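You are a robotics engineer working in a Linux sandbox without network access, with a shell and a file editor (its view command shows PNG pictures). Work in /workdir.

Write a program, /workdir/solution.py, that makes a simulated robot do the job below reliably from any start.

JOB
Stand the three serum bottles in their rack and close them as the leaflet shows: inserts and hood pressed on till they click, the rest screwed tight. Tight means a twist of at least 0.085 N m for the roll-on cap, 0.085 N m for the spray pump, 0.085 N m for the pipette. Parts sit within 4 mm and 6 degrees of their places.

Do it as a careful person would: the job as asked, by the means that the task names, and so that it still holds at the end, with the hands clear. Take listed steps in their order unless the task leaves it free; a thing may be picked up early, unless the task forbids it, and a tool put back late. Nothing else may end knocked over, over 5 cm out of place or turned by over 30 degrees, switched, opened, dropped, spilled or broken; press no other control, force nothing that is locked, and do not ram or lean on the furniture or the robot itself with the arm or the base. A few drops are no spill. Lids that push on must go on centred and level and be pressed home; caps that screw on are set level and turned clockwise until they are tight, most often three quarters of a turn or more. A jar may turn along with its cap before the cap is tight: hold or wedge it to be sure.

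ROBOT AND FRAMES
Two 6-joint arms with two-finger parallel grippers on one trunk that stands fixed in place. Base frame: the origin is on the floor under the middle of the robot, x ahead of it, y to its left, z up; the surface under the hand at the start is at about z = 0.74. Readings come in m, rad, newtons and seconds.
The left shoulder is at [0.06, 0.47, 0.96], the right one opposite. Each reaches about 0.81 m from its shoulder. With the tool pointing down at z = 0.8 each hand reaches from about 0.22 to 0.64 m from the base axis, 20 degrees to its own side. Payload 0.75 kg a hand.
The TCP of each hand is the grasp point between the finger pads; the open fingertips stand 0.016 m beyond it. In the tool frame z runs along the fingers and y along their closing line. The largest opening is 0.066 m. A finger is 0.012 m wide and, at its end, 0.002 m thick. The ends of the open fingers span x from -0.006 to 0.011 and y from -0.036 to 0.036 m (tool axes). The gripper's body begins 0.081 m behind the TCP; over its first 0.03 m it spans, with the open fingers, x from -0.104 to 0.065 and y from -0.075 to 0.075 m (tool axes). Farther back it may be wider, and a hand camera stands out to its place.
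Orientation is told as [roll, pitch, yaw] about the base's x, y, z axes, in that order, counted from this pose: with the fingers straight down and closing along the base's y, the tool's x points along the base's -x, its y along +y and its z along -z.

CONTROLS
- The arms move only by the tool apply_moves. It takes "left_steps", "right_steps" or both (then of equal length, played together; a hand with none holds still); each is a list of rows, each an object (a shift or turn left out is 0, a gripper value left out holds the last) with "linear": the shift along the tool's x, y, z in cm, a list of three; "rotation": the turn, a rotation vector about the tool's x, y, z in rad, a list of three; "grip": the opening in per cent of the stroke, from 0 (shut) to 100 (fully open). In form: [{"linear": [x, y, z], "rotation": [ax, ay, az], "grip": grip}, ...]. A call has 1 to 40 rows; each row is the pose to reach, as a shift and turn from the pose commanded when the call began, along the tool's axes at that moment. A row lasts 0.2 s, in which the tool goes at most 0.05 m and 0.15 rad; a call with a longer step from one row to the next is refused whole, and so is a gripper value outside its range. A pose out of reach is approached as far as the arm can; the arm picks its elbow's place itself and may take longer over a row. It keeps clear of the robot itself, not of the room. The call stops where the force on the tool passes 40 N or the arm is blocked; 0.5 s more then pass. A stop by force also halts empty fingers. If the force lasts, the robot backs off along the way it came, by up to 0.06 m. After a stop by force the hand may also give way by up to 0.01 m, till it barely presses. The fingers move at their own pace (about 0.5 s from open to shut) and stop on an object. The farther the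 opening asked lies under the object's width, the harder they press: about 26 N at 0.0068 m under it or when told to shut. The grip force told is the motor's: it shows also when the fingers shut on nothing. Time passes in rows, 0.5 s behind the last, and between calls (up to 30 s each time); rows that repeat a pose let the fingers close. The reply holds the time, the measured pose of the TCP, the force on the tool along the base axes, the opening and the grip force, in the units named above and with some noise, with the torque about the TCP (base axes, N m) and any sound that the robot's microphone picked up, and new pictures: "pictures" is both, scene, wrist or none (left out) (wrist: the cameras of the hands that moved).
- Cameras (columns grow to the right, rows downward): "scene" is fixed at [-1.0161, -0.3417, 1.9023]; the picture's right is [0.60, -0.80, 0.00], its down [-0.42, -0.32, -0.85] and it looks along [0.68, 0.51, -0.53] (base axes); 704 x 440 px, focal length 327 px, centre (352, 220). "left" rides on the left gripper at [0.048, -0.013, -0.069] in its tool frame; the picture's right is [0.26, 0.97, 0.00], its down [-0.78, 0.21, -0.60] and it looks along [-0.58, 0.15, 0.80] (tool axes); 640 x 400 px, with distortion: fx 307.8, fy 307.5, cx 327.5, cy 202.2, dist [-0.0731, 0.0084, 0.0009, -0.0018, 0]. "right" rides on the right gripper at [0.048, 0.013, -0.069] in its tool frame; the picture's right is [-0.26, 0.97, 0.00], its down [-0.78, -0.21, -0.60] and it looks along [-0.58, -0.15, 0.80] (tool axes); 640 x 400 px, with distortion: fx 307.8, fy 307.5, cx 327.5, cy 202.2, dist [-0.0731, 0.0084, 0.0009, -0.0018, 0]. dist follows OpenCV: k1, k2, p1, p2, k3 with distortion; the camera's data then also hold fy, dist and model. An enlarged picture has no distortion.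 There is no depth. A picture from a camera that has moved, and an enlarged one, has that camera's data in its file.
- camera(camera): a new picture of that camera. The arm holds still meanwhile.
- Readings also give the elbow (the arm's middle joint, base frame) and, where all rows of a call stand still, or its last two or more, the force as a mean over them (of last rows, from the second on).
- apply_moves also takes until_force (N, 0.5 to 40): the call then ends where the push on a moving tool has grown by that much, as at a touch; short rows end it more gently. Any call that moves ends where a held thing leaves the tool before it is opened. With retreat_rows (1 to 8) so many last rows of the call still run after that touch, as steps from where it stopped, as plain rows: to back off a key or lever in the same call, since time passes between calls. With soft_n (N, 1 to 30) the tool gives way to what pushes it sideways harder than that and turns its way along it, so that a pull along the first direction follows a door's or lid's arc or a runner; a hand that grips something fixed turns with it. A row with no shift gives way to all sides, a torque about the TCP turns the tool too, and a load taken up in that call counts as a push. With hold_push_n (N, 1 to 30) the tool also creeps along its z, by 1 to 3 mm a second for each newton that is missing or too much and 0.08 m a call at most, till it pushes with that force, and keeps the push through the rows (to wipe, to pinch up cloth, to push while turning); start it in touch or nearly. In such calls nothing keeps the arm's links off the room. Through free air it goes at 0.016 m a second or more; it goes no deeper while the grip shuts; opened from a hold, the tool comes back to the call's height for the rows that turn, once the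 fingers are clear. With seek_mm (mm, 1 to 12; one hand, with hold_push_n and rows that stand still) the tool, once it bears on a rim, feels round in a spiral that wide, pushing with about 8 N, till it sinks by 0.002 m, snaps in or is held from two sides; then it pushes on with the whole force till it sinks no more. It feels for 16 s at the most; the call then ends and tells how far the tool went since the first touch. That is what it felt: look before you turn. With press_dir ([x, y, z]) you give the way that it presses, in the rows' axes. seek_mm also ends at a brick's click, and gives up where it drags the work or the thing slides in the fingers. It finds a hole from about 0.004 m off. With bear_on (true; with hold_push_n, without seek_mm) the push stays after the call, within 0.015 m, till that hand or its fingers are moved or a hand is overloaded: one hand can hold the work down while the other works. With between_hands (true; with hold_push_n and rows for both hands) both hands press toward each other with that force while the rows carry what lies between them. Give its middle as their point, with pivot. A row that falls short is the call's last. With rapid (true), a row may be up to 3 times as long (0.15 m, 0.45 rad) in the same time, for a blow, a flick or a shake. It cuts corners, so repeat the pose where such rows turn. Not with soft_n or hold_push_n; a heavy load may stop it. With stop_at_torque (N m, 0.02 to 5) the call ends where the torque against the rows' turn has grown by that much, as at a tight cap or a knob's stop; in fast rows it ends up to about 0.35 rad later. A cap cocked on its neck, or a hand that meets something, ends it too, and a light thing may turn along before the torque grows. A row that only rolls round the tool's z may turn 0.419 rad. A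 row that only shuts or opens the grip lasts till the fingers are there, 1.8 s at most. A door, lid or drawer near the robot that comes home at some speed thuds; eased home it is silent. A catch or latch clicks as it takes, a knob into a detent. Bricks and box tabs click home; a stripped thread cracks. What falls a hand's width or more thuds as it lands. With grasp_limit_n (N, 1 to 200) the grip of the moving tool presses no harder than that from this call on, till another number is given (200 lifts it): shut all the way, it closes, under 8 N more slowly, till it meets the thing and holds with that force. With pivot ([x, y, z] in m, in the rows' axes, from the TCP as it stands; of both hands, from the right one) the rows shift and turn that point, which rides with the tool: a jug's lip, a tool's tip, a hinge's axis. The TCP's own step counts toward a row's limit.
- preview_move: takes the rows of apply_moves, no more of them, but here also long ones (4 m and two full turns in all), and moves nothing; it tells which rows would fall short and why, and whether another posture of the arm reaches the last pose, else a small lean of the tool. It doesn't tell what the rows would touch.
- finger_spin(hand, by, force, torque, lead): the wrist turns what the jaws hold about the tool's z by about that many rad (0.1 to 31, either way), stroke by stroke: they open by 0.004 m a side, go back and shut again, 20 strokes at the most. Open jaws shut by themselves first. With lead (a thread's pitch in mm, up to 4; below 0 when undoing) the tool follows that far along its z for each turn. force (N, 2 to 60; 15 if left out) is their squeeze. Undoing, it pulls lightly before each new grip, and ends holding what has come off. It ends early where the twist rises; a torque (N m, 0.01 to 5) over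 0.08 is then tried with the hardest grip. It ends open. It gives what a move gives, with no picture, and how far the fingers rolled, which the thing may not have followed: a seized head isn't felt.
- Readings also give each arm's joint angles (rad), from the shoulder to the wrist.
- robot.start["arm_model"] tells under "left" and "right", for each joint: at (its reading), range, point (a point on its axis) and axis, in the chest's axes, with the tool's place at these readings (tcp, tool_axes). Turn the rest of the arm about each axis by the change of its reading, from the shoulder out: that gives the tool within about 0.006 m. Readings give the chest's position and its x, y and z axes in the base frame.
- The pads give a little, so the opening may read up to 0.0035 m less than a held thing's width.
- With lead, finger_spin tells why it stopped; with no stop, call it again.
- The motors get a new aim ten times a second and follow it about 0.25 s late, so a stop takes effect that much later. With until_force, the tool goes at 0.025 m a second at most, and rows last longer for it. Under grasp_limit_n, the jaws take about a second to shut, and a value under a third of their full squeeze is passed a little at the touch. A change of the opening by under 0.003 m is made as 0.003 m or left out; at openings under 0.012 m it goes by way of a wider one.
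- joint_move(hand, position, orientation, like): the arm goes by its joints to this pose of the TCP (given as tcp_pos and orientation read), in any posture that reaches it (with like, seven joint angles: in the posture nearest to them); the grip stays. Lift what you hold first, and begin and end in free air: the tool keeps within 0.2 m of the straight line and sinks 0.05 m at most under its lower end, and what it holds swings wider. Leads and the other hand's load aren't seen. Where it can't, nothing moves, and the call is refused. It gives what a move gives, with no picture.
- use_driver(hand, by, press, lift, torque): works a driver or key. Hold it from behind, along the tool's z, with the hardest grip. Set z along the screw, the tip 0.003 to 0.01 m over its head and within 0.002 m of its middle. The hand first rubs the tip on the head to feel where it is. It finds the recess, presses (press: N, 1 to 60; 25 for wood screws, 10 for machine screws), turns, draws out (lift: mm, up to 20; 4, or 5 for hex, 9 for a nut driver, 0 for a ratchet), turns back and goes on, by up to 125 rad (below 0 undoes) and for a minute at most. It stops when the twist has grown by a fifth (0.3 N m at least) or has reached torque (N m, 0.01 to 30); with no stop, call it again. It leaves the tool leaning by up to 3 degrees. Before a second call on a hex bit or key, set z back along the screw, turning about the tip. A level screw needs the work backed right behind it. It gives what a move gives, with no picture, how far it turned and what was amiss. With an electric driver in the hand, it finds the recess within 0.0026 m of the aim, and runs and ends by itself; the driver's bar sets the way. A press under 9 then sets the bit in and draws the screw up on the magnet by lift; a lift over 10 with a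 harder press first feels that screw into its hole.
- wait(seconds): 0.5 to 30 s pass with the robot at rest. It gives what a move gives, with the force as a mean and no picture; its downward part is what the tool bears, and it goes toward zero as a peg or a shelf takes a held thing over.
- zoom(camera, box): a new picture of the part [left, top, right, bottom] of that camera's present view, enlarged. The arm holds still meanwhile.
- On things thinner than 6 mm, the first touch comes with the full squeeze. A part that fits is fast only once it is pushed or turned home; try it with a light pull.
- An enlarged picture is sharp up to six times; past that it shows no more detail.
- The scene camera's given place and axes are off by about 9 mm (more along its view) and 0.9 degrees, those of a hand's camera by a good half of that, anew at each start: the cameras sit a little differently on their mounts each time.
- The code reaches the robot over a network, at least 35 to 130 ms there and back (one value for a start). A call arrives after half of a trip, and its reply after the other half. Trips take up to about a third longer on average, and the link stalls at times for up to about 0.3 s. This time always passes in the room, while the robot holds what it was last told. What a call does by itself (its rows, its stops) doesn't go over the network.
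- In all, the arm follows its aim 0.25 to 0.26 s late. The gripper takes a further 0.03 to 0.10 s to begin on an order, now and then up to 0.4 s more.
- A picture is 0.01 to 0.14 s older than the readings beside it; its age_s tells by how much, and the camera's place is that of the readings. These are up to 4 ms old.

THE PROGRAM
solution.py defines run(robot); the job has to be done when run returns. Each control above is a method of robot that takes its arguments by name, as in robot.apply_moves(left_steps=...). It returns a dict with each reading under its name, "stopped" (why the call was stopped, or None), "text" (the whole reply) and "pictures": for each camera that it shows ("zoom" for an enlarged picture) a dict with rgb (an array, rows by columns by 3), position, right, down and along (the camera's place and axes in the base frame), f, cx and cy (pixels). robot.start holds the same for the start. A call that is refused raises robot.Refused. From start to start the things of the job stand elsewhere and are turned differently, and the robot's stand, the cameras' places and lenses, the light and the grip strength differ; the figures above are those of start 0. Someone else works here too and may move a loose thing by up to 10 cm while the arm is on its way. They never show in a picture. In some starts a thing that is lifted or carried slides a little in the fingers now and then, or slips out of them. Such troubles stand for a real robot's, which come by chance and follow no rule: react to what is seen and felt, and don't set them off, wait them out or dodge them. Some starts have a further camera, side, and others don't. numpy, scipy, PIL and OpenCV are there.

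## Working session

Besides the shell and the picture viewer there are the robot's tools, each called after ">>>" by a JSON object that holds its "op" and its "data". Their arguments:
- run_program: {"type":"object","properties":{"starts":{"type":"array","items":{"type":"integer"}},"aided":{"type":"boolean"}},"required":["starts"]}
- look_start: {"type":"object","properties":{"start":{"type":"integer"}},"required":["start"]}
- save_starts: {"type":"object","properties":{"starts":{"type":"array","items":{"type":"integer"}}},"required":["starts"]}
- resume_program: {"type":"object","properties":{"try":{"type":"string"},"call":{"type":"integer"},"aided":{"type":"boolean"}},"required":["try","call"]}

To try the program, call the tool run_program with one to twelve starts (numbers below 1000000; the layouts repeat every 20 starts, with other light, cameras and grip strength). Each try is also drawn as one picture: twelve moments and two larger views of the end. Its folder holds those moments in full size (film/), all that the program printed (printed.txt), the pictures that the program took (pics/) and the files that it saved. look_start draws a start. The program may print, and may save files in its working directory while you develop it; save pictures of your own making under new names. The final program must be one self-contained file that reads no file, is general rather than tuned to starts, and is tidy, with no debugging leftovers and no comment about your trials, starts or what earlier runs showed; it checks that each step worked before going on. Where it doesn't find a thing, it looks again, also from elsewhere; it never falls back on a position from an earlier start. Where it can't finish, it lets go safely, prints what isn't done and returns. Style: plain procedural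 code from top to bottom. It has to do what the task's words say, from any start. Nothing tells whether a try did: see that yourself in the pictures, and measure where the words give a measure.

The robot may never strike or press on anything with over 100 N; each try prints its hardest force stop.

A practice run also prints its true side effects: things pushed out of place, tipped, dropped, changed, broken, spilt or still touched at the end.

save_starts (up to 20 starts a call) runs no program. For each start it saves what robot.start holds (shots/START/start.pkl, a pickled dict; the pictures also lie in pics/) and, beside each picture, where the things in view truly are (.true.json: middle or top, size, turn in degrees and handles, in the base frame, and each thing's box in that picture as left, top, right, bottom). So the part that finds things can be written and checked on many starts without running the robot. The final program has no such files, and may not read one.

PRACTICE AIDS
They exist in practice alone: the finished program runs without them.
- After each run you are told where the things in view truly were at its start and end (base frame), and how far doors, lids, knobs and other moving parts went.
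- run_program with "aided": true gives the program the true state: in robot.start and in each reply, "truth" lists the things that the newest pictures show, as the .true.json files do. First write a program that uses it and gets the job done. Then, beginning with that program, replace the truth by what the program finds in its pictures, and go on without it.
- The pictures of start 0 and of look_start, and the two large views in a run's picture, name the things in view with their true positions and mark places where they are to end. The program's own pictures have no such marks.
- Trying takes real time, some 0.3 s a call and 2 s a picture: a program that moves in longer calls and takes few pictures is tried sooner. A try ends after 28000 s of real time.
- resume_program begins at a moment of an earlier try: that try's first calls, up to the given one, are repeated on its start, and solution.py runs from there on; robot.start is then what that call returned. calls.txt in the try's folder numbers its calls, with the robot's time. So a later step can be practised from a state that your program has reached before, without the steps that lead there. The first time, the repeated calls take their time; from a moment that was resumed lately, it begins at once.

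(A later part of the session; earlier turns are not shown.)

```bash
cd /workdir; cat src/h_close.py; cat dev/full.py dev/xp.py dev/logger.py dev/ed.py dev/n.sh; tail -30 src/a_core.py
```

```text
# ------------------------------------------------------ pressing and screwing

LEANS = np.radians([0, -10, 10, -16, 16, -22, 22, -28, 28, -34, 34, -40, 40])
PRESS_OPENING = {'roller': 0.0, 'wiper': 0.012, 'hood': 0.006}
BALL_RADIUS = 0.005
PITCH = 0.003
TIGHT = 0.2   # N m; the 0.085 asked for, with room for the friction in the wrist


def come_to(hand, name, hold, clear):
    """Brings the empty hand down to just above this pose in the frame of a part on its bottle."""
    travel(hand, reach(hand, shifted(THINGS[name] @ hold, UP * (clear + 0.02))))
    for height in (clear + 0.008, 0.004):
        if not refit_stack(look(hand), stack(name)):
            locate_rack(hand)
            raise Trouble('the %s was not where it had been' % name)
        slide(hand, shifted(THINGS[name] @ hold, UP * height))


def press(name):
    """Presses a part home with the fingertips, harder and harder until it clicks; gives the hand."""
    maps, top, options = maps_without(*stack(name)), UP * SHAPES[name]['height'], []
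    for lean in LEANS:
        turn = rot_y(lean) @ TOOL_DOWN
        if name == 'roller':
            hold = frame(turn, top - UP * BALL_RADIUS - turn @ [3.2 * MM, 0, 0.016 + BALL_RADIUS])
        else:
            hold = frame(turn, top - turn @ [(3.2 - 5.4 * np.sign(lean)) * MM, 0, 0.016])
        options += [(*best_stance(hand, name, THINGS[name], hold, maps, 0.025), hand, hold) for hand in HANDS]
    if not ranked(options):
        raise Trouble('the %s cannot be reached to press it' % name)
    _, pose, hand, hold = ranked(options)[0]
    hold = inverse(THINGS[name]) @ pose @ hold
    take_turn(hand)
    set_fingers(hand, PRESS_OPENING[name])
    come_to(hand, name, hold, 0.005)
    settle(hand, shifted(THINGS[name] @ hold, UP * 0.004), (0.003, 0, 0.016))
    lower(hand, shifted(THINGS[name] @ hold, -UP * 0.005), 1)
    touch = ARM[hand]['q']
    for push in range(8, 36, 3):
        if 'snap' in LINK['heard'] or follow(hand, [touch], push=push)['stopped']:
            break
    note('pressed', name, hand, np.degrees(angle(hold[:3, 2], -UP)), push, LINK['heard'].strip(), truth(name))
    relax(hand)
    slide(hand, shifted(THINGS[name] @ hold, UP * 0.025))
    return hand


def plan_strokes(name):
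    """The hand that is to screw a part on, its grasp, and the spins at which a stroke begins and ends."""
    heights, fingers = obstacles(stack(name)), finger_points(opening_for(name))
    spins = -np.arange(0, 3 * np.pi, 0.1)
    for lean in LEANS:
        turn = rot_y(lean) @ TOOL_DOWN
        hold = frame(turn, UP * (HOLDS[name][0] + 1) * MM - turn @ [3 * MM * (lean != 0), 0, 0.016 - PAD_DEPTH])
        tools = [home(name) @ frame(rot_z(spin)) @ hold for spin in spins]
        clear = headroom(tools, heights, fingers) > 0
        options = []
        for hand in HANDS:
            costs = np.full(len(spins), np.inf)
            for k in np.flatnonzero(clear):
                q = reach(hand, tools[k], 0.08)
                if q is not None and reach(hand, shifted(tools[k], UP * 0.06), 0.03) is not None:
                    costs[k] = strain(hand, q)
            options += [(costs[k:k + count].max() - 0.1 * count, hand, hold, spins[k], spins[k + count - 1])
                        for count in ((11, 16) if lean else (11, 16, 22, 34)) for k in range(len(spins) - count)]
        if ranked(options):
            return ranked(options)[0][1:]
    raise Trouble('the %s cannot be reached to screw it on' % name)


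def screw(name):
    """Turns a part clockwise about its own axis, stroke by stroke, until it is tight; gives the hand.

    A light grip slips before the twist can do harm. Where the part resists, a firm one tries how tight it is.
    """
    hand, hold, first, last = plan_strokes(name)
    arm, lean = ARM[hand], angle(hold[:3, 2], -UP)
    note('strokes', name, hand, np.degrees(lean), first - last)
    take_turn(hand)
    set_fingers(hand, opening_for(name))
    come_to(hand, name, frame(rot_z(first)) @ hold, SHAPES[name]['height'] - HOLDS[name][0] * MM - 0.006)
    loose, turned = THINGS[name][2, 3] - home(name)[2, 3], 0.0

    def tool_at(spin):
        return shifted(home(name), UP * max(loose - PITCH * turned / (2 * np.pi), 0)) @ frame(rot_z(spin)) @ hold

    def swing(begin, end, **options):
        path = [reach(hand, tool_at(spin)) for spin in np.linspace(begin, end, 2 + int(abs(end - begin) / 0.12))[1:]]
        if any(q is None for q in path) or follow(hand, path, **options)['stopped']:
            raise Trouble('the hand could not turn about the %s' % name)
        return STIFFNESS[5] * (arm['command'][5] - arm['q'][5] - arm['sag'][5]) / np.cos(lean)

    def stroke(squeeze, end, step, enough, readings):
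        nonlocal turned
        settle(hand, tool_at(first), carry(inverse(hold), UP * HOLDS[name][0] * MM), 0.9 * MM, 5)
        set_fingers(hand, 0, grasp_limit_n=squeeze)
        if abs(arm['width'] - HOLDS[name][2] * MM) > 3 * MM:
            raise Trouble('the fingers missed the %s' % name)
        spins, twists = np.linspace(first, end, 1 + int(round((first - end) / step))), [0] * readings
        for before, spin in zip(spins, spins[1:]):
            turned += before - spin
            twists.append(swing(before, spin, push=3))
            if np.mean(twists[-readings:]) > enough:
                break
        note('stroke', turned, ' '.join('%.0f' % (t * 100) for t in twists[readings:]), truth(name, hand), truth(BOTTLE_OF[name])[-9:])
        relax(hand)
        set_fingers(hand, opening_for(name))
        swing(spin, first)
        return np.mean(twists[-readings:]) > enough

    while turned < 8 * np.pi:
        resists = stroke(12, last, 0.4, 0.11 + 0.15 * np.tan(lean), 1)
        due = PITCH * turned / (2 * np.pi) > loose + 0.8 * MM
        if (resists or due) and stroke(26, first - 0.6, 0.025, TIGHT + 0.1 * np.tan(lean), 3):
            slide(hand, shifted(tool_at(first), UP * 0.045))
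            return hand
    raise Trouble('the %s does not get tight' % name)


# ------------------------------------------------------------------ the job

def do_step(name):
    """Puts one thing in its place, makes it fast, and checks that it is."""
    if name in WORLD['placed']:
        hand = nearer_hand(middle_of(name))
        take_turn(hand)
    else:
        hand = fetch(name)
        set_on(hand)
    check_seat(hand, name)
    if name in PRESS_OPENING:
        if 'snap' not in LINK['heard']:
            press(name)
        if 'snap' not in LINK['heard']:
            raise Trouble('the %s has not clicked' % name)
    elif name not in BOTTLES and check_seat(screw(name), name) > 3 * MM:
        raise Trouble('the %s is tight but not down' % name)
    THINGS[name] = home(name)


def free_hands():
    """Puts down what is held, and draws the hands back from whatever they were doing."""
    for hand, arm in ARM.items():
        if arm['command'] is None:
            anchor(hand)
        if np.abs(arm['q'] - parked(hand)).max() > 0.1:
            relax(hand)
            tool = true_tool(hand)
            if arm['held']:
                way_out = shifted(tool, UP * 0.07)
            else:
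                set_fingers(hand, min(arm['width'] + 0.012, STROKE))
                way_out = backed_off(tool, APPROACH)
            if tool[2, 3] < WORLD['table'] + 0.17 and reach(hand, way_out) is not None:
                slide(hand, way_out)
            if arm['held']:
                lay_down(hand)


def persist(tries, action, *arguments):
    """Tries an action until it works, freeing the hands after each mishap; tells whether it did."""
    for attempt in range(tries):
        try:
            if attempt:
                free_hands()
            action(*arguments)
            return True
        except Trouble as trouble:
            print('%s.' % str(trouble).capitalize())
            note('TROUBLE', trouble)
    return False


def withdraw():
    free_hands()
    for hand in HANDS:
        take_turn(hand)


def run(robot):
    connect(robot)
    to_do = list(ORDER)
    if persist(3, take_stock):
        persist(3, make_way)
        while to_do and persist(6, do_step, to_do[0]):
            to_do.pop(0)
    persist(3, withdraw)
    print('Not done: ' + ', '.join(to_do) if to_do else 'All three bottles stand closed in the rack.')
_do_step = do_step
def do_step(name):
    note('STEP', name); save_state('st_' + name); _do_step(name)
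run = logged(run)
TN={'rack':'bottle rack','lemon':'lemon serum','rose':'rose serum','turmeric':'turmeric serum','roller':'roller ball','cap':'roll-on cap','pump':'spray pump','hood':'pump hood','wiper':'neck wiper','pipette':'pipette'}
NOTES=[]
def truth(name,fresh=None):
    if fresh and 'truth' in LINK['reply']: call('camera',camera=fresh)
    for t in LINK['reply'].get('truth') or []:
        if t['name'].startswith(TN[name]) and 'block' not in t['name']: return '%s@%s y%d t%d'%(name[:3],str((np.array(t['centre'])*1000).round().astype(int).tolist()).replace(' ',''),t['yaw'],t['tilt'])
    return ''
def _f(a):
    if isinstance(a,float): return '%.1f'%a if abs(a)>=3 else '%.2f'%a
    if isinstance(a,np.ndarray): return str((a[:3,3]*1000 if a.shape==(4,4) else a).round(1).tolist()).replace(' ','')
    return str(a)
def note(*a):
    NOTES.append(' '.join(['#%d'%(len(LOG)-1)]+[_f(x) for x in a]))
    if LINK.get('loud'): print(NOTES[-1])
def resume(robot,path):
    robot.start.setdefault('arm_model',pickle.load(open('/workdir/shots/3/start.pkl','rb'))['arm_model'])
    connect(robot); load_state(path); take_readings(robot.start)
def extra(r): return ' '.join(l[:400] for l in r['text'].splitlines() if not l.startswith(('left_','right_','chest','t:','left joints','right joints')))
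def say(tag,h='right',*names):
    r=LINK['reply']; note(tag,'z',true_tool(h)[2,3]*1000,'F',ARM[h]['force'],'T',np.array(r[h+'_torque'])*100,'w',ARM[h]['width']*1000,'lag',((ARM[h]['command']-ARM[h]['q']-ARM[h]['sag'])*1000).round(),*[truth(n) for n in names],extra(r))
def resume_at(robot,path,log,i):
    resume(robot,path); st=pickle.load(open(log,'rb'))[i+1][4]
    ARM.update({h:dict(a) for h,a in st['arm'].items()}); THINGS.clear(); THINGS.update(st['things']); WORLD.update(st.get('small',{})); take_readings(robot.start)
import pickle, traceback
LOG = []
def _slim(r):
    rr = {k: v for k, v in r.items() if k != 'pictures'}
    rr['pictures'] = {c: {k: (v if k != 'rgb' else cv2.imencode('.jpg', v[:, :, ::-1], [1, 93, cv2.IMWRITE_JPEG_SAMPLING_FACTOR, cv2.IMWRITE_JPEG_SAMPLING_FACTOR_444])[1]) for k, v in p.items()} for c, p in (r.get('pictures') or {}).items()}
    return rr
def _stack():
    import sys
    f = sys._getframe(2); out = []
    while f and f.f_code.co_name not in ('run', 'persist'): out.append(f.f_code.co_name); f = f.f_back
    return '/'.join(n for n in out[::-1] if n not in ('call', 'play', 'wrapped'))
def _state():
    return dict(things={k: v.copy() for k, v in THINGS.items()}, table=WORLD.get('table'), small={k: __import__('copy').deepcopy(v) for k, v in WORLD.items() if k not in ('heights', 'empty', 'top', 'chance')},
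                arm={h: {k: (v.copy() if hasattr(v, 'copy') else v) for k, v in a.items()} for h, a in ARM.items()})
class Logged:
    def __init__(s, robot):
        s.robot, s.start, s.Refused = robot, robot.start, robot.Refused
        LOG.append(('start', None, {}, _slim(robot.start), None))
    def __getattr__(s, name):
        def wrapped(**kw):
            st = _state(); r = getattr(s.robot, name)(**kw)
            LOG.append((name, _stack(), kw, _slim(r), st)); return r
        return wrapped
def save_state(name):
    w = {k: v for k, v in WORLD.items() if k not in ('sights', 'pictures')}
    w['empty'] = np.packbits(w['empty'])
    pickle.dump(dict(ARM=ARM, WORLD=w, THINGS=THINGS, calls=len(LOG) - 1), open(name + '.pkl', 'wb'))
def load_state(path):
    d = pickle.load(open(path, 'rb'))
    d['WORLD']['empty'] = np.unpackbits(d['WORLD']['empty']).reshape(WORLD['empty'].shape)
    ARM.update(d['ARM']); WORLD.update(d['WORLD']); THINGS.update(d['THINGS'])
def logged(main):
    def run(robot):
        np.set_printoptions(precision=2, suppress=True, linewidth=200)
        try: main(Logged(robot))
        except Exception: print(traceback.format_exc()[-1500:])
        finally: pickle.dump(LOG, open('log.pkl', 'wb')); open('notes.txt', 'w').write('\n'.join(NOTES) + '\n')
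    return run
import sys
def sub(f,a,b,n=1):
    p='/workdir/src/'+f; s=open(p).read()
    assert s.count(a)>=1, (f,a[:60])
    assert n==0 or s.count(a)==n, (f,a[:60],s.count(a))
    open(p,'w').write(s.replace(a,b))
def func(f,name,new):
    import re
    p='/workdir/src/'+f; s=open(p).read()
    m=re.search(r'^def %s\(.*?(?=^\S|\Z)'%name, s, re.S|re.M) if False else None
    i=s.index('\ndef %s('%name)+1; rest=s[i:]; m=re.search(r'\n\n\n(?=\S)',rest); j=i+(m.start()+1 if m else len(rest))
    open(p,'w').write(s[:i]+new.strip('\n')+'\n'+s[j:])
#!/bin/bash
# n.sh RUN START [from] [to]  -> notes without rack/stack lines
f=$(printf '/workdir/runs/%03d_start%s/notes.txt' $1 $2)
awk -v a=${3:-0} -v b=${4:-99999} '{n=substr($1,2)+0; if(n>=a&&n<=b) print}' $f | grep -Ev "${SKIP:- (rack|stack|approach) }" | cut -c1-170
    """A straight way in the joints that begins and ends gently."""
    count = 1
    while True:
        shares = (1 - np.cos(np.linspace(0, np.pi, count + 1))) / 2
        path = [start + (goal - start) * u for u in shares]
        poses = [forward(hand, q) for q in path]
        steps = np.array([gap(b, a) for a, b in zip(poses, poses[1:])])
        excess = max(np.linalg.norm(steps[:, :3], axis=1).max() / 0.03,
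                     np.linalg.norm(steps[:, 3:], axis=1).max() / 0.11) / pace
        if excess <= 1:
            return path[1:]
        count = max(count + 1, int(count * excess))


def line_path(hand, start, goal, step=0.008):
    """A straight way of the tool from these joint readings to a true pose, or None."""
    pose = true_tool(hand, start)
    whole = gap(goal, pose)
    count = int(max(np.linalg.norm(whole[:3]) / step, np.linalg.norm(whole[3:]) / 0.06)) + 1
    path = [start]
    for k in range(1, count + 1):
        q = solve(hand, nudged(pose, whole * k / count), path[-1])
        if q is None or np.abs(q - path[-1]).max() > 0.3:
            return None
        path.append(q)
    return path[1:]


def set_fingers(hand, opening, **options):
    return play(hand, [ARM[hand]['command']] * 3, opening, **options)
```

```bash
cd /workdir; ls runs | tail -12; dev/n.sh 31 40 | tail -30; echo; dev/n.sh 31 41 | tail -22
```

```text
026_start3
027_start3
028_start3
029_start3
030_start2
030_start3
031_start40
031_start41
031_start42
031_start45
031_start46
031_start47
#834 stroke 10.5 9 5 10 11 pum@[594,-198,808] y-87 t0 8] y55 t0
#843 stroke 12.0 4 13 7 12 pum@[594,-198,807] y-172 t0 8] y55 t0
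#852 stroke 13.1 4 13 14 pum@[594,-198,807] y153 t0 8] y55 t0
#861 stroke 13.2 15 24 24 25 pum@[594,-198,807] y150 t1 8] y55 t1
#868 seat pump 0.95 [0.1,0.1,0.7] 0.19 pum@[594,-198,807] y150 t0
#868 STEP hood
#878 inspect hood 0.88 1.00 [398.3,-330.0,740.7]
#878 direct hood 0.72 right -9.0
#890 held hood 21.8 0.92 [-0.7,0.1,0.1,4.1]
#893 held hood 21.8 0.98 [0.1,-0.0,-0.0,3.3]
#897 held hood 21.8 0.99 [0.0,0.0,-0.0,-1.7]
#901 left hood 21.6 [0.0,0.0] 12.3 hoo@[594,-198,853] y-104 t1 ros@[594,-198,788] y56 t0
#904 held hood 21.8 1.00 [-0.0,-0.0,0.1,1.2]
#912 left hood 6.8 [0.0,0.0] 1.04 hoo@[594,-198,843] y-104 t0 ros@[594,-198,788] y56 t0
#918 seat hood 0.91 [-0.7,0.1,1.8] 0.24 hoo@[594,-198,843] y-110 t0
#936 pressed hood right 16.0 17 snap hoo@[592,-200,842] y-110 t3
#938 STEP pipette
#948 inspect pipette 0.84 0.84 [605.8,-443.3,752.6]
#948 direct pipette inf None False
#948 relay pipette 2.98 right [403.9,-515.1,751.9]
#960 held pipette 23.9 1.00 [1.3,0.9,-3.8,70.9]
#960 TROUBLE the pipette cannot be put down as it is held
#962 TROUBLE the pipette cannot be put down as it is held
#964 TROUBLE the pipette cannot be put down as it is held
#965 TROUBLE the pipette cannot be put down as it is held
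#966 TROUBLE the pipette cannot be put down as it is held
#967 TROUBLE the pipette cannot be put down as it is held
#968 TROUBLE the pipette cannot be put down as it is held
#969 TROUBLE the pipette cannot be put down as it is held
#970 TROUBLE the pipette cannot be put down as it is held

#1122 held hood 22.3 0.99 [-0.1,0.0,0.0,1.4]
#1125 held hood 22.3 1.00 [0.0,0.0,0.0,1.8]
#1129 held hood 22.3 0.99 [-0.0,-0.0,0.0,-0.7]
#1142 left hood 21.6 [0.0,0.0] 10.3 hoo@[518,-11,852] y-133 t0 ros@[519,-11,788] y71 t0
#1145 held hood 22.3 0.99 [0.0,0.0,-0.0,1.2]
#1158 left hood 6.8 [0.0,0.0] 1.67 hoo@[521,-9,843] y-133 t1 ros@[520,-10,788] y73 t1
#1164 seat hood 0.93 [-0.6,-0.7,2.2] 0.17 hoo@[520,-12,843] y-142 t0
#1183 pressed hood right 28.0 20 snap hoo@[518,-14,842] y-142 t3
#1185 STEP pipette
#1194 inspect pipette 0.84 0.87 [340.7,-469.8,751.7]
#1194 direct pipette inf None False
#1194 relay pipette 2.70 right [314.8,-202.3,751.5]
#1208 held pipette 23.5 0.99 [1.1,0.4,-3.7,84.5]
#1208 TROUBLE the pipette cannot be put down as it is held
#1210 TROUBLE the pipette cannot be put down as it is held
#1212 TROUBLE the pipette cannot be put down as it is held
#1213 TROUBLE the pipette cannot be put down as it is held
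#1214 TROUBLE the pipette cannot be put down as it is held
#1215 TROUBLE the pipette cannot be put down as it is held
#1216 TROUBLE the pipette cannot be put down as it is held
#1217 TROUBLE the pipette cannot be put down as it is held
#1218 TROUBLE the pipette cannot be put down as it is held
```

```bash
cd /workdir; for s in 40 41 42 45 46 47; do echo == $s; dev/n.sh 31 $s | grep -E " (seat|pressed|TROUBLE) " | cut -c1-120 | head -26; done
```

```text
== 40
#178 seat rose 0.97 [-0.9,-0.4,0.5] 0.86 ros@[594,-198,788] y58 t0
#256 seat lemon 0.89 [0.1,0.9,0.4] 1.76 lem@[645,-230,788] y-33 t0
#345 seat turmeric 0.91 [1.6,1.1,-0.2] 1.42 tur@[544,-166,788] y148 t0
#390 seat roller 0.93 [0.3,0.4,0.9] 0.60 rol@[645,-230,829] y-98 t0
#414 pressed roller right 22.0 35 snap rol@[641,-233,828] y-97 t8
#458 seat wiper 0.97 [0.5,-0.0,1.0] 0.09 wip@[544,-167,823] y-177 t0
#474 pressed wiper right 10.0 20 snap wip@[542,-167,822] y-177 t1
#530 seat cap 1.00 [-0.6,-1.2,6.2] 0.64 cap@[645,-229,833] y-88 t0
#696 seat cap 0.98 [-0.3,-0.4,0.3] 0.31 cap@[645,-230,827] y-89 t0
#754 seat pump 0.98 [0.2,-0.2,6.7] 0.22 pum@[594,-197,813] y148 t0
#868 seat pump 0.95 [0.1,0.1,0.7] 0.19 pum@[594,-198,807] y150 t0
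#918 seat hood 0.91 [-0.7,0.1,1.8] 0.24 hoo@[594,-198,843] y-110 t0
#936 pressed hood right 16.0 17 snap hoo@[592,-200,842] y-110 t3
#960 TROUBLE the pipette cannot be put down as it is held
#962 TROUBLE the pipette cannot be put down as it is held
#964 TROUBLE the pipette cannot be put down as it is held
#965 TROUBLE the pipette cannot be put down as it is held
#966 TROUBLE the pipette cannot be put down as it is held
#967 TROUBLE the pipette cannot be put down as it is held
#968 TROUBLE the pipette cannot be put down as it is held
#969 TROUBLE the pipette cannot be put down as it is held
#970 TROUBLE the pipette cannot be put down as it is held
== 41
#161 TROUBLE the rose has slipped out of the fingers
#277 seat rose 0.91 [0.2,-0.2,0.5] 1.86 ros@[520,-10,788] y73 t0
#360 seat lemon 0.91 [-0.2,-0.4,-0.4] 0.73 lem@[502,-69,788] y-17 t0
#450 seat turmeric 0.91 [0.6,-0.3,0.5] 1.41 tur@[537,46,788] y163 t0
#492 seat roller 0.99 [0.0,-0.6,2.7] 0.26 rol@[502,-69,829] y-82 t0
#509 pressed roller right 10.0 29 snap rol@[500,-70,828] y-82 t4
#557 seat wiper 1.00 [-0.5,0.2,1.3] 0.07 wip@[536,47,823] y38 t0
#579 pressed wiper left 22.0 26 snap wip@[534,48,822] y38 t3
#641 seat cap 0.99 [-0.3,0.6,5.3] 0.80 cap@[502,-68,833] y-76 t0
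#775 seat cap 1.00 [-0.2,-0.8,0.2] 0.17 cap@[502,-68,827] y-79 t0
#880 seat pump 0.88 [0.7,-0.3,5.9] 0.45 pum@[519,-11,813] y166 t0
#1024 seat pump 0.94 [0.2,0.5,0.3] 0.16 pum@[519,-11,807] y163 t0
#1164 seat hood 0.93 [-0.6,-0.7,2.2] 0.17 hoo@[520,-12,843] y-142 t0
#1183 pressed hood right 28.0 20 snap hoo@[518,-14,842] y-142 t3
#1208 TROUBLE the pipette cannot be put down as it is held
#1210 TROUBLE the pipette cannot be put down as it is held
#1212 TROUBLE the pipette cannot be put down as it is held
#1213 TROUBLE the pipette cannot be put down as it is held
#1214 TROUBLE the pipette cannot be put down as it is held
#1215 TROUBLE the pipette cannot be put down as it is held
#1216 TROUBLE the pipette cannot be put down as it is held
#1217 TROUBLE the pipette cannot be put down as it is held
#1218 TROUBLE the pipette cannot be put down as it is held
== 42
#191 seat rose 0.90 [-0.0,-0.9,0.5] 1.52 ros@[451,-127,788] y95 t0
#243 seat lemon 0.92 [0.4,0.6,-1.1] 1.26 lem@[456,-186,788] y-176 t0
#299 seat turmeric 0.98 [0.9,0.7,0.5] 1.39 tur@[447,-66,788] y-176 t0
#342 seat roller 0.96 [-0.1,-0.3,1.1] 1.55 rol@[455,-186,829] y-38 t0
#356 pressed roller right 0.00 20 snap rol@[455,-186,828] y-38 t0
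#402 seat wiper 0.98 [-0.4,-0.2,1.4] 0.60 wip@[446,-66,823] y16 t0
#421 pressed wiper right 0.00 17 snap wip@[447,-66,822] y20 t1
#517 seat cap 1.00 [0.1,-0.2,5.9] 0.74 cap@[456,-186,833] y132 t0
#611 seat cap 1.00 [0.2,-0.5,0.1] 0.35 cap@[456,-186,827] y129 t0
#719 seat pump 0.97 [0.1,-0.1,6.2] 0.17 pum@[452,-126,813] y162 t0
#804 seat pump 0.96 [-0.9,0.5,0.8] 0.25 pum@[451,-126,807] y159 t0
#854 seat hood 0.93 [-0.6,-1.0,2.6] 2.41 hoo@[452,-126,843] y-25 t0
#869 pressed hood right 0.00 23 snap hoo@[451,-126,841] y-24 t1
#931 seat pipette 0.93 [-1.2,0.0,6.7] 0.35 pip@[447,-66,817] y153 t0
#1016 seat pipette 0.97 [-0.8,0.7,1.6] 0.97 pip@[447,-66,811] y151 t0
== 45
#216 seat rose 0.95 [-0.3,-0.4,0.5] 1.31 ros@[483,-102,788] y165 t0
#264 seat lemon 0.96 [0.6,0.2,0.3] 0.65 lem@[499,-43,788] y166 t0
#340 seat turmeric 0.97 [-0.6,-0.0,0.2] 0.87 tur@[468,-160,788] y76 t0
#361 TROUBLE the roller cannot be put in its place as it is held
#419 seat roller 1.00 [0.3,0.4,1.4] 1.00 rol@[499,-43,829] y-55 t0
#434 pressed roller right 16.0 20 snap rol@[497,-44,828] y-56 t3
#479 seat wiper 0.98 [0.1,0.2,1.3] 0.73 wip@[468,-160,823] y-7 t0
#494 pressed wiper right 0.00 23 snap wip@[468,-160,822] y-8 t1
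#549 seat cap 1.00 [0.1,-0.2,5.9] 0.54 cap@[499,-43,833] y-71 t0
#676 seat cap 0.98 [0.2,0.2,0.3] 0.23 cap@[498,-43,827] y-73 t0
#780 seat pump 0.86 [0.4,-0.2,5.8] 0.44 pum@[483,-101,813] y156 t0
#866 seat pump 0.87 [-0.4,0.2,1.2] 0.33 pum@[483,-101,807] y154 t0
#919 seat hood 0.92 [-0.5,-0.7,2.8] 0.36 hoo@[483,-102,843] y-92 t0
#933 pressed hood right 10.0 17 snap hoo@[483,-102,841] y-93 t0
#1035 seat pipette 0.91 [0.1,0.3,4.8] 1.20 pip@[468,-159,817] y-38 t0
#1143 seat pipette 0.97 [-0.4,0.3,1.0] 0.52 pip@[468,-160,811] y-34 t0
== 46
#231 seat rose 0.99 [-0.4,0.4,0.3] 0.55 ros@[467,-67,788] y-86 t0
#315 seat lemon 0.95 [-0.8,-1.0,0.2] 0.17 lem@[470,-128,788] y-87 t0
#366 seat turmeric 0.90 [0.2,-0.6,-0.1] 1.84 tur@[463,-7,788] y-177 t0
#448 seat roller 0.99 [0.0,0.2,1.1] 0.59 rol@[470,-127,829] y128 t0
#464 pressed roller right 0.00 26 snap rol@[470,-128,828] y129 t0
#509 seat wiper 0.97 [0.1,0.4,1.2] 0.09 wip@[464,-7,823] y-53 t0
#527 pressed wiper right 16.0 23 snap wip@[462,-9,822] y-52 t1
#541 TROUBLE the cap is no longer where it was
#662 seat cap 0.98 [-0.1,0.3,5.8] 0.48 cap@[470,-127,833] y-169 t0
#747 seat cap 0.95 [-0.0,0.1,-0.4] 0.19 cap@[470,-127,827] y-164 t0
#816 seat pump 0.93 [0.4,-0.2,5.7] 0.59 pum@[467,-67,813] y166 t0
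#938 seat pump 0.93 [-0.9,0.3,1.2] 0.29 pum@[467,-68,807] y164 t0
#998 seat hood 0.95 [-0.2,-0.2,2.0] 0.18 hoo@[467,-67,843] y-63 t0
#1020 pressed hood right 10.0 26 snap hoo@[466,-69,841] y-61 t2
#1095 seat pipette 0.93 [-0.6,-0.0,5.6] 0.16 pip@[464,-7,817] y178 t0
#1250 seat pipette 0.96 [-0.4,-1.1,1.0] 0.88 pip@[463,-8,811] y174 t0
== 47
#332 TROUBLE the rose does not go into its place
#431 seat rose 0.98 [-0.6,-0.1,0.2] 0.68 ros@[569,-235,788] y-87 t0
#472 seat lemon 0.92 [-0.6,-1.1,2.5] 0.22 lem@[567,-175,788] y3 t0
#543 seat turmeric 0.94 [0.5,0.4,1.0] 1.38 tur@[573,-295,788] y3 t0
#615 seat roller 0.99 [0.4,-0.4,0.9] 0.39 rol@[567,-176,829] y123 t0
#631 pressed roller right 10.0 20 snap rol@[566,-176,828] y122 t2
#678 seat wiper 0.99 [-0.3,-0.0,1.3] 0.59 wip@[572,-295,823] y135 t0
#692 pressed wiper right 0.00 17 snap wip@[572,-295,822] y137 t1
#706 TROUBLE the cap is no longer where it was
#780 seat cap 1.00 [-0.1,-0.4,5.9] 0.24 cap@[567,-175,833] y-80 t0
#911 seat cap 1.00 [-0.4,-0.1,2.8] 0.21 cap@[566,-175,827] y-84 t0
#971 seat pump 0.99 [-1.4,-0.3,6.9] 0.99 pum@[570,-235,813] y-177 t0
#1056 seat pump 0.95 [-0.2,-3.4,2.2] 0.09 pum@[569,-235,807] y-176 t0
#1060 seat pump 0.96 [-0.1,-3.5,3.3] 0.06 pum@[569,-235,807] y-176 t0
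#1065 seat pump 0.88 [0.3,-3.1,7.0] 0.41 pum@[569,-235,807] y-176 t0
#1065 TROUBLE the pump does not sit in its place
#1140 TROUBLE the right arm was stopped: stopped in row 5 (right hand): the force on the tool passed its limit at 40 N (
#1143 TROUBLE the right arm was stopped on its way: stopped in row 23 (right hand): the force on the tool passed its lim
#1146 TROUBLE the right arm was stopped on its way: stopped in row 6 (right hand): the force on the tool passed its limi
#1260 TROUBLE the pump was not found
#1362 TROUBLE the pump was not found
```

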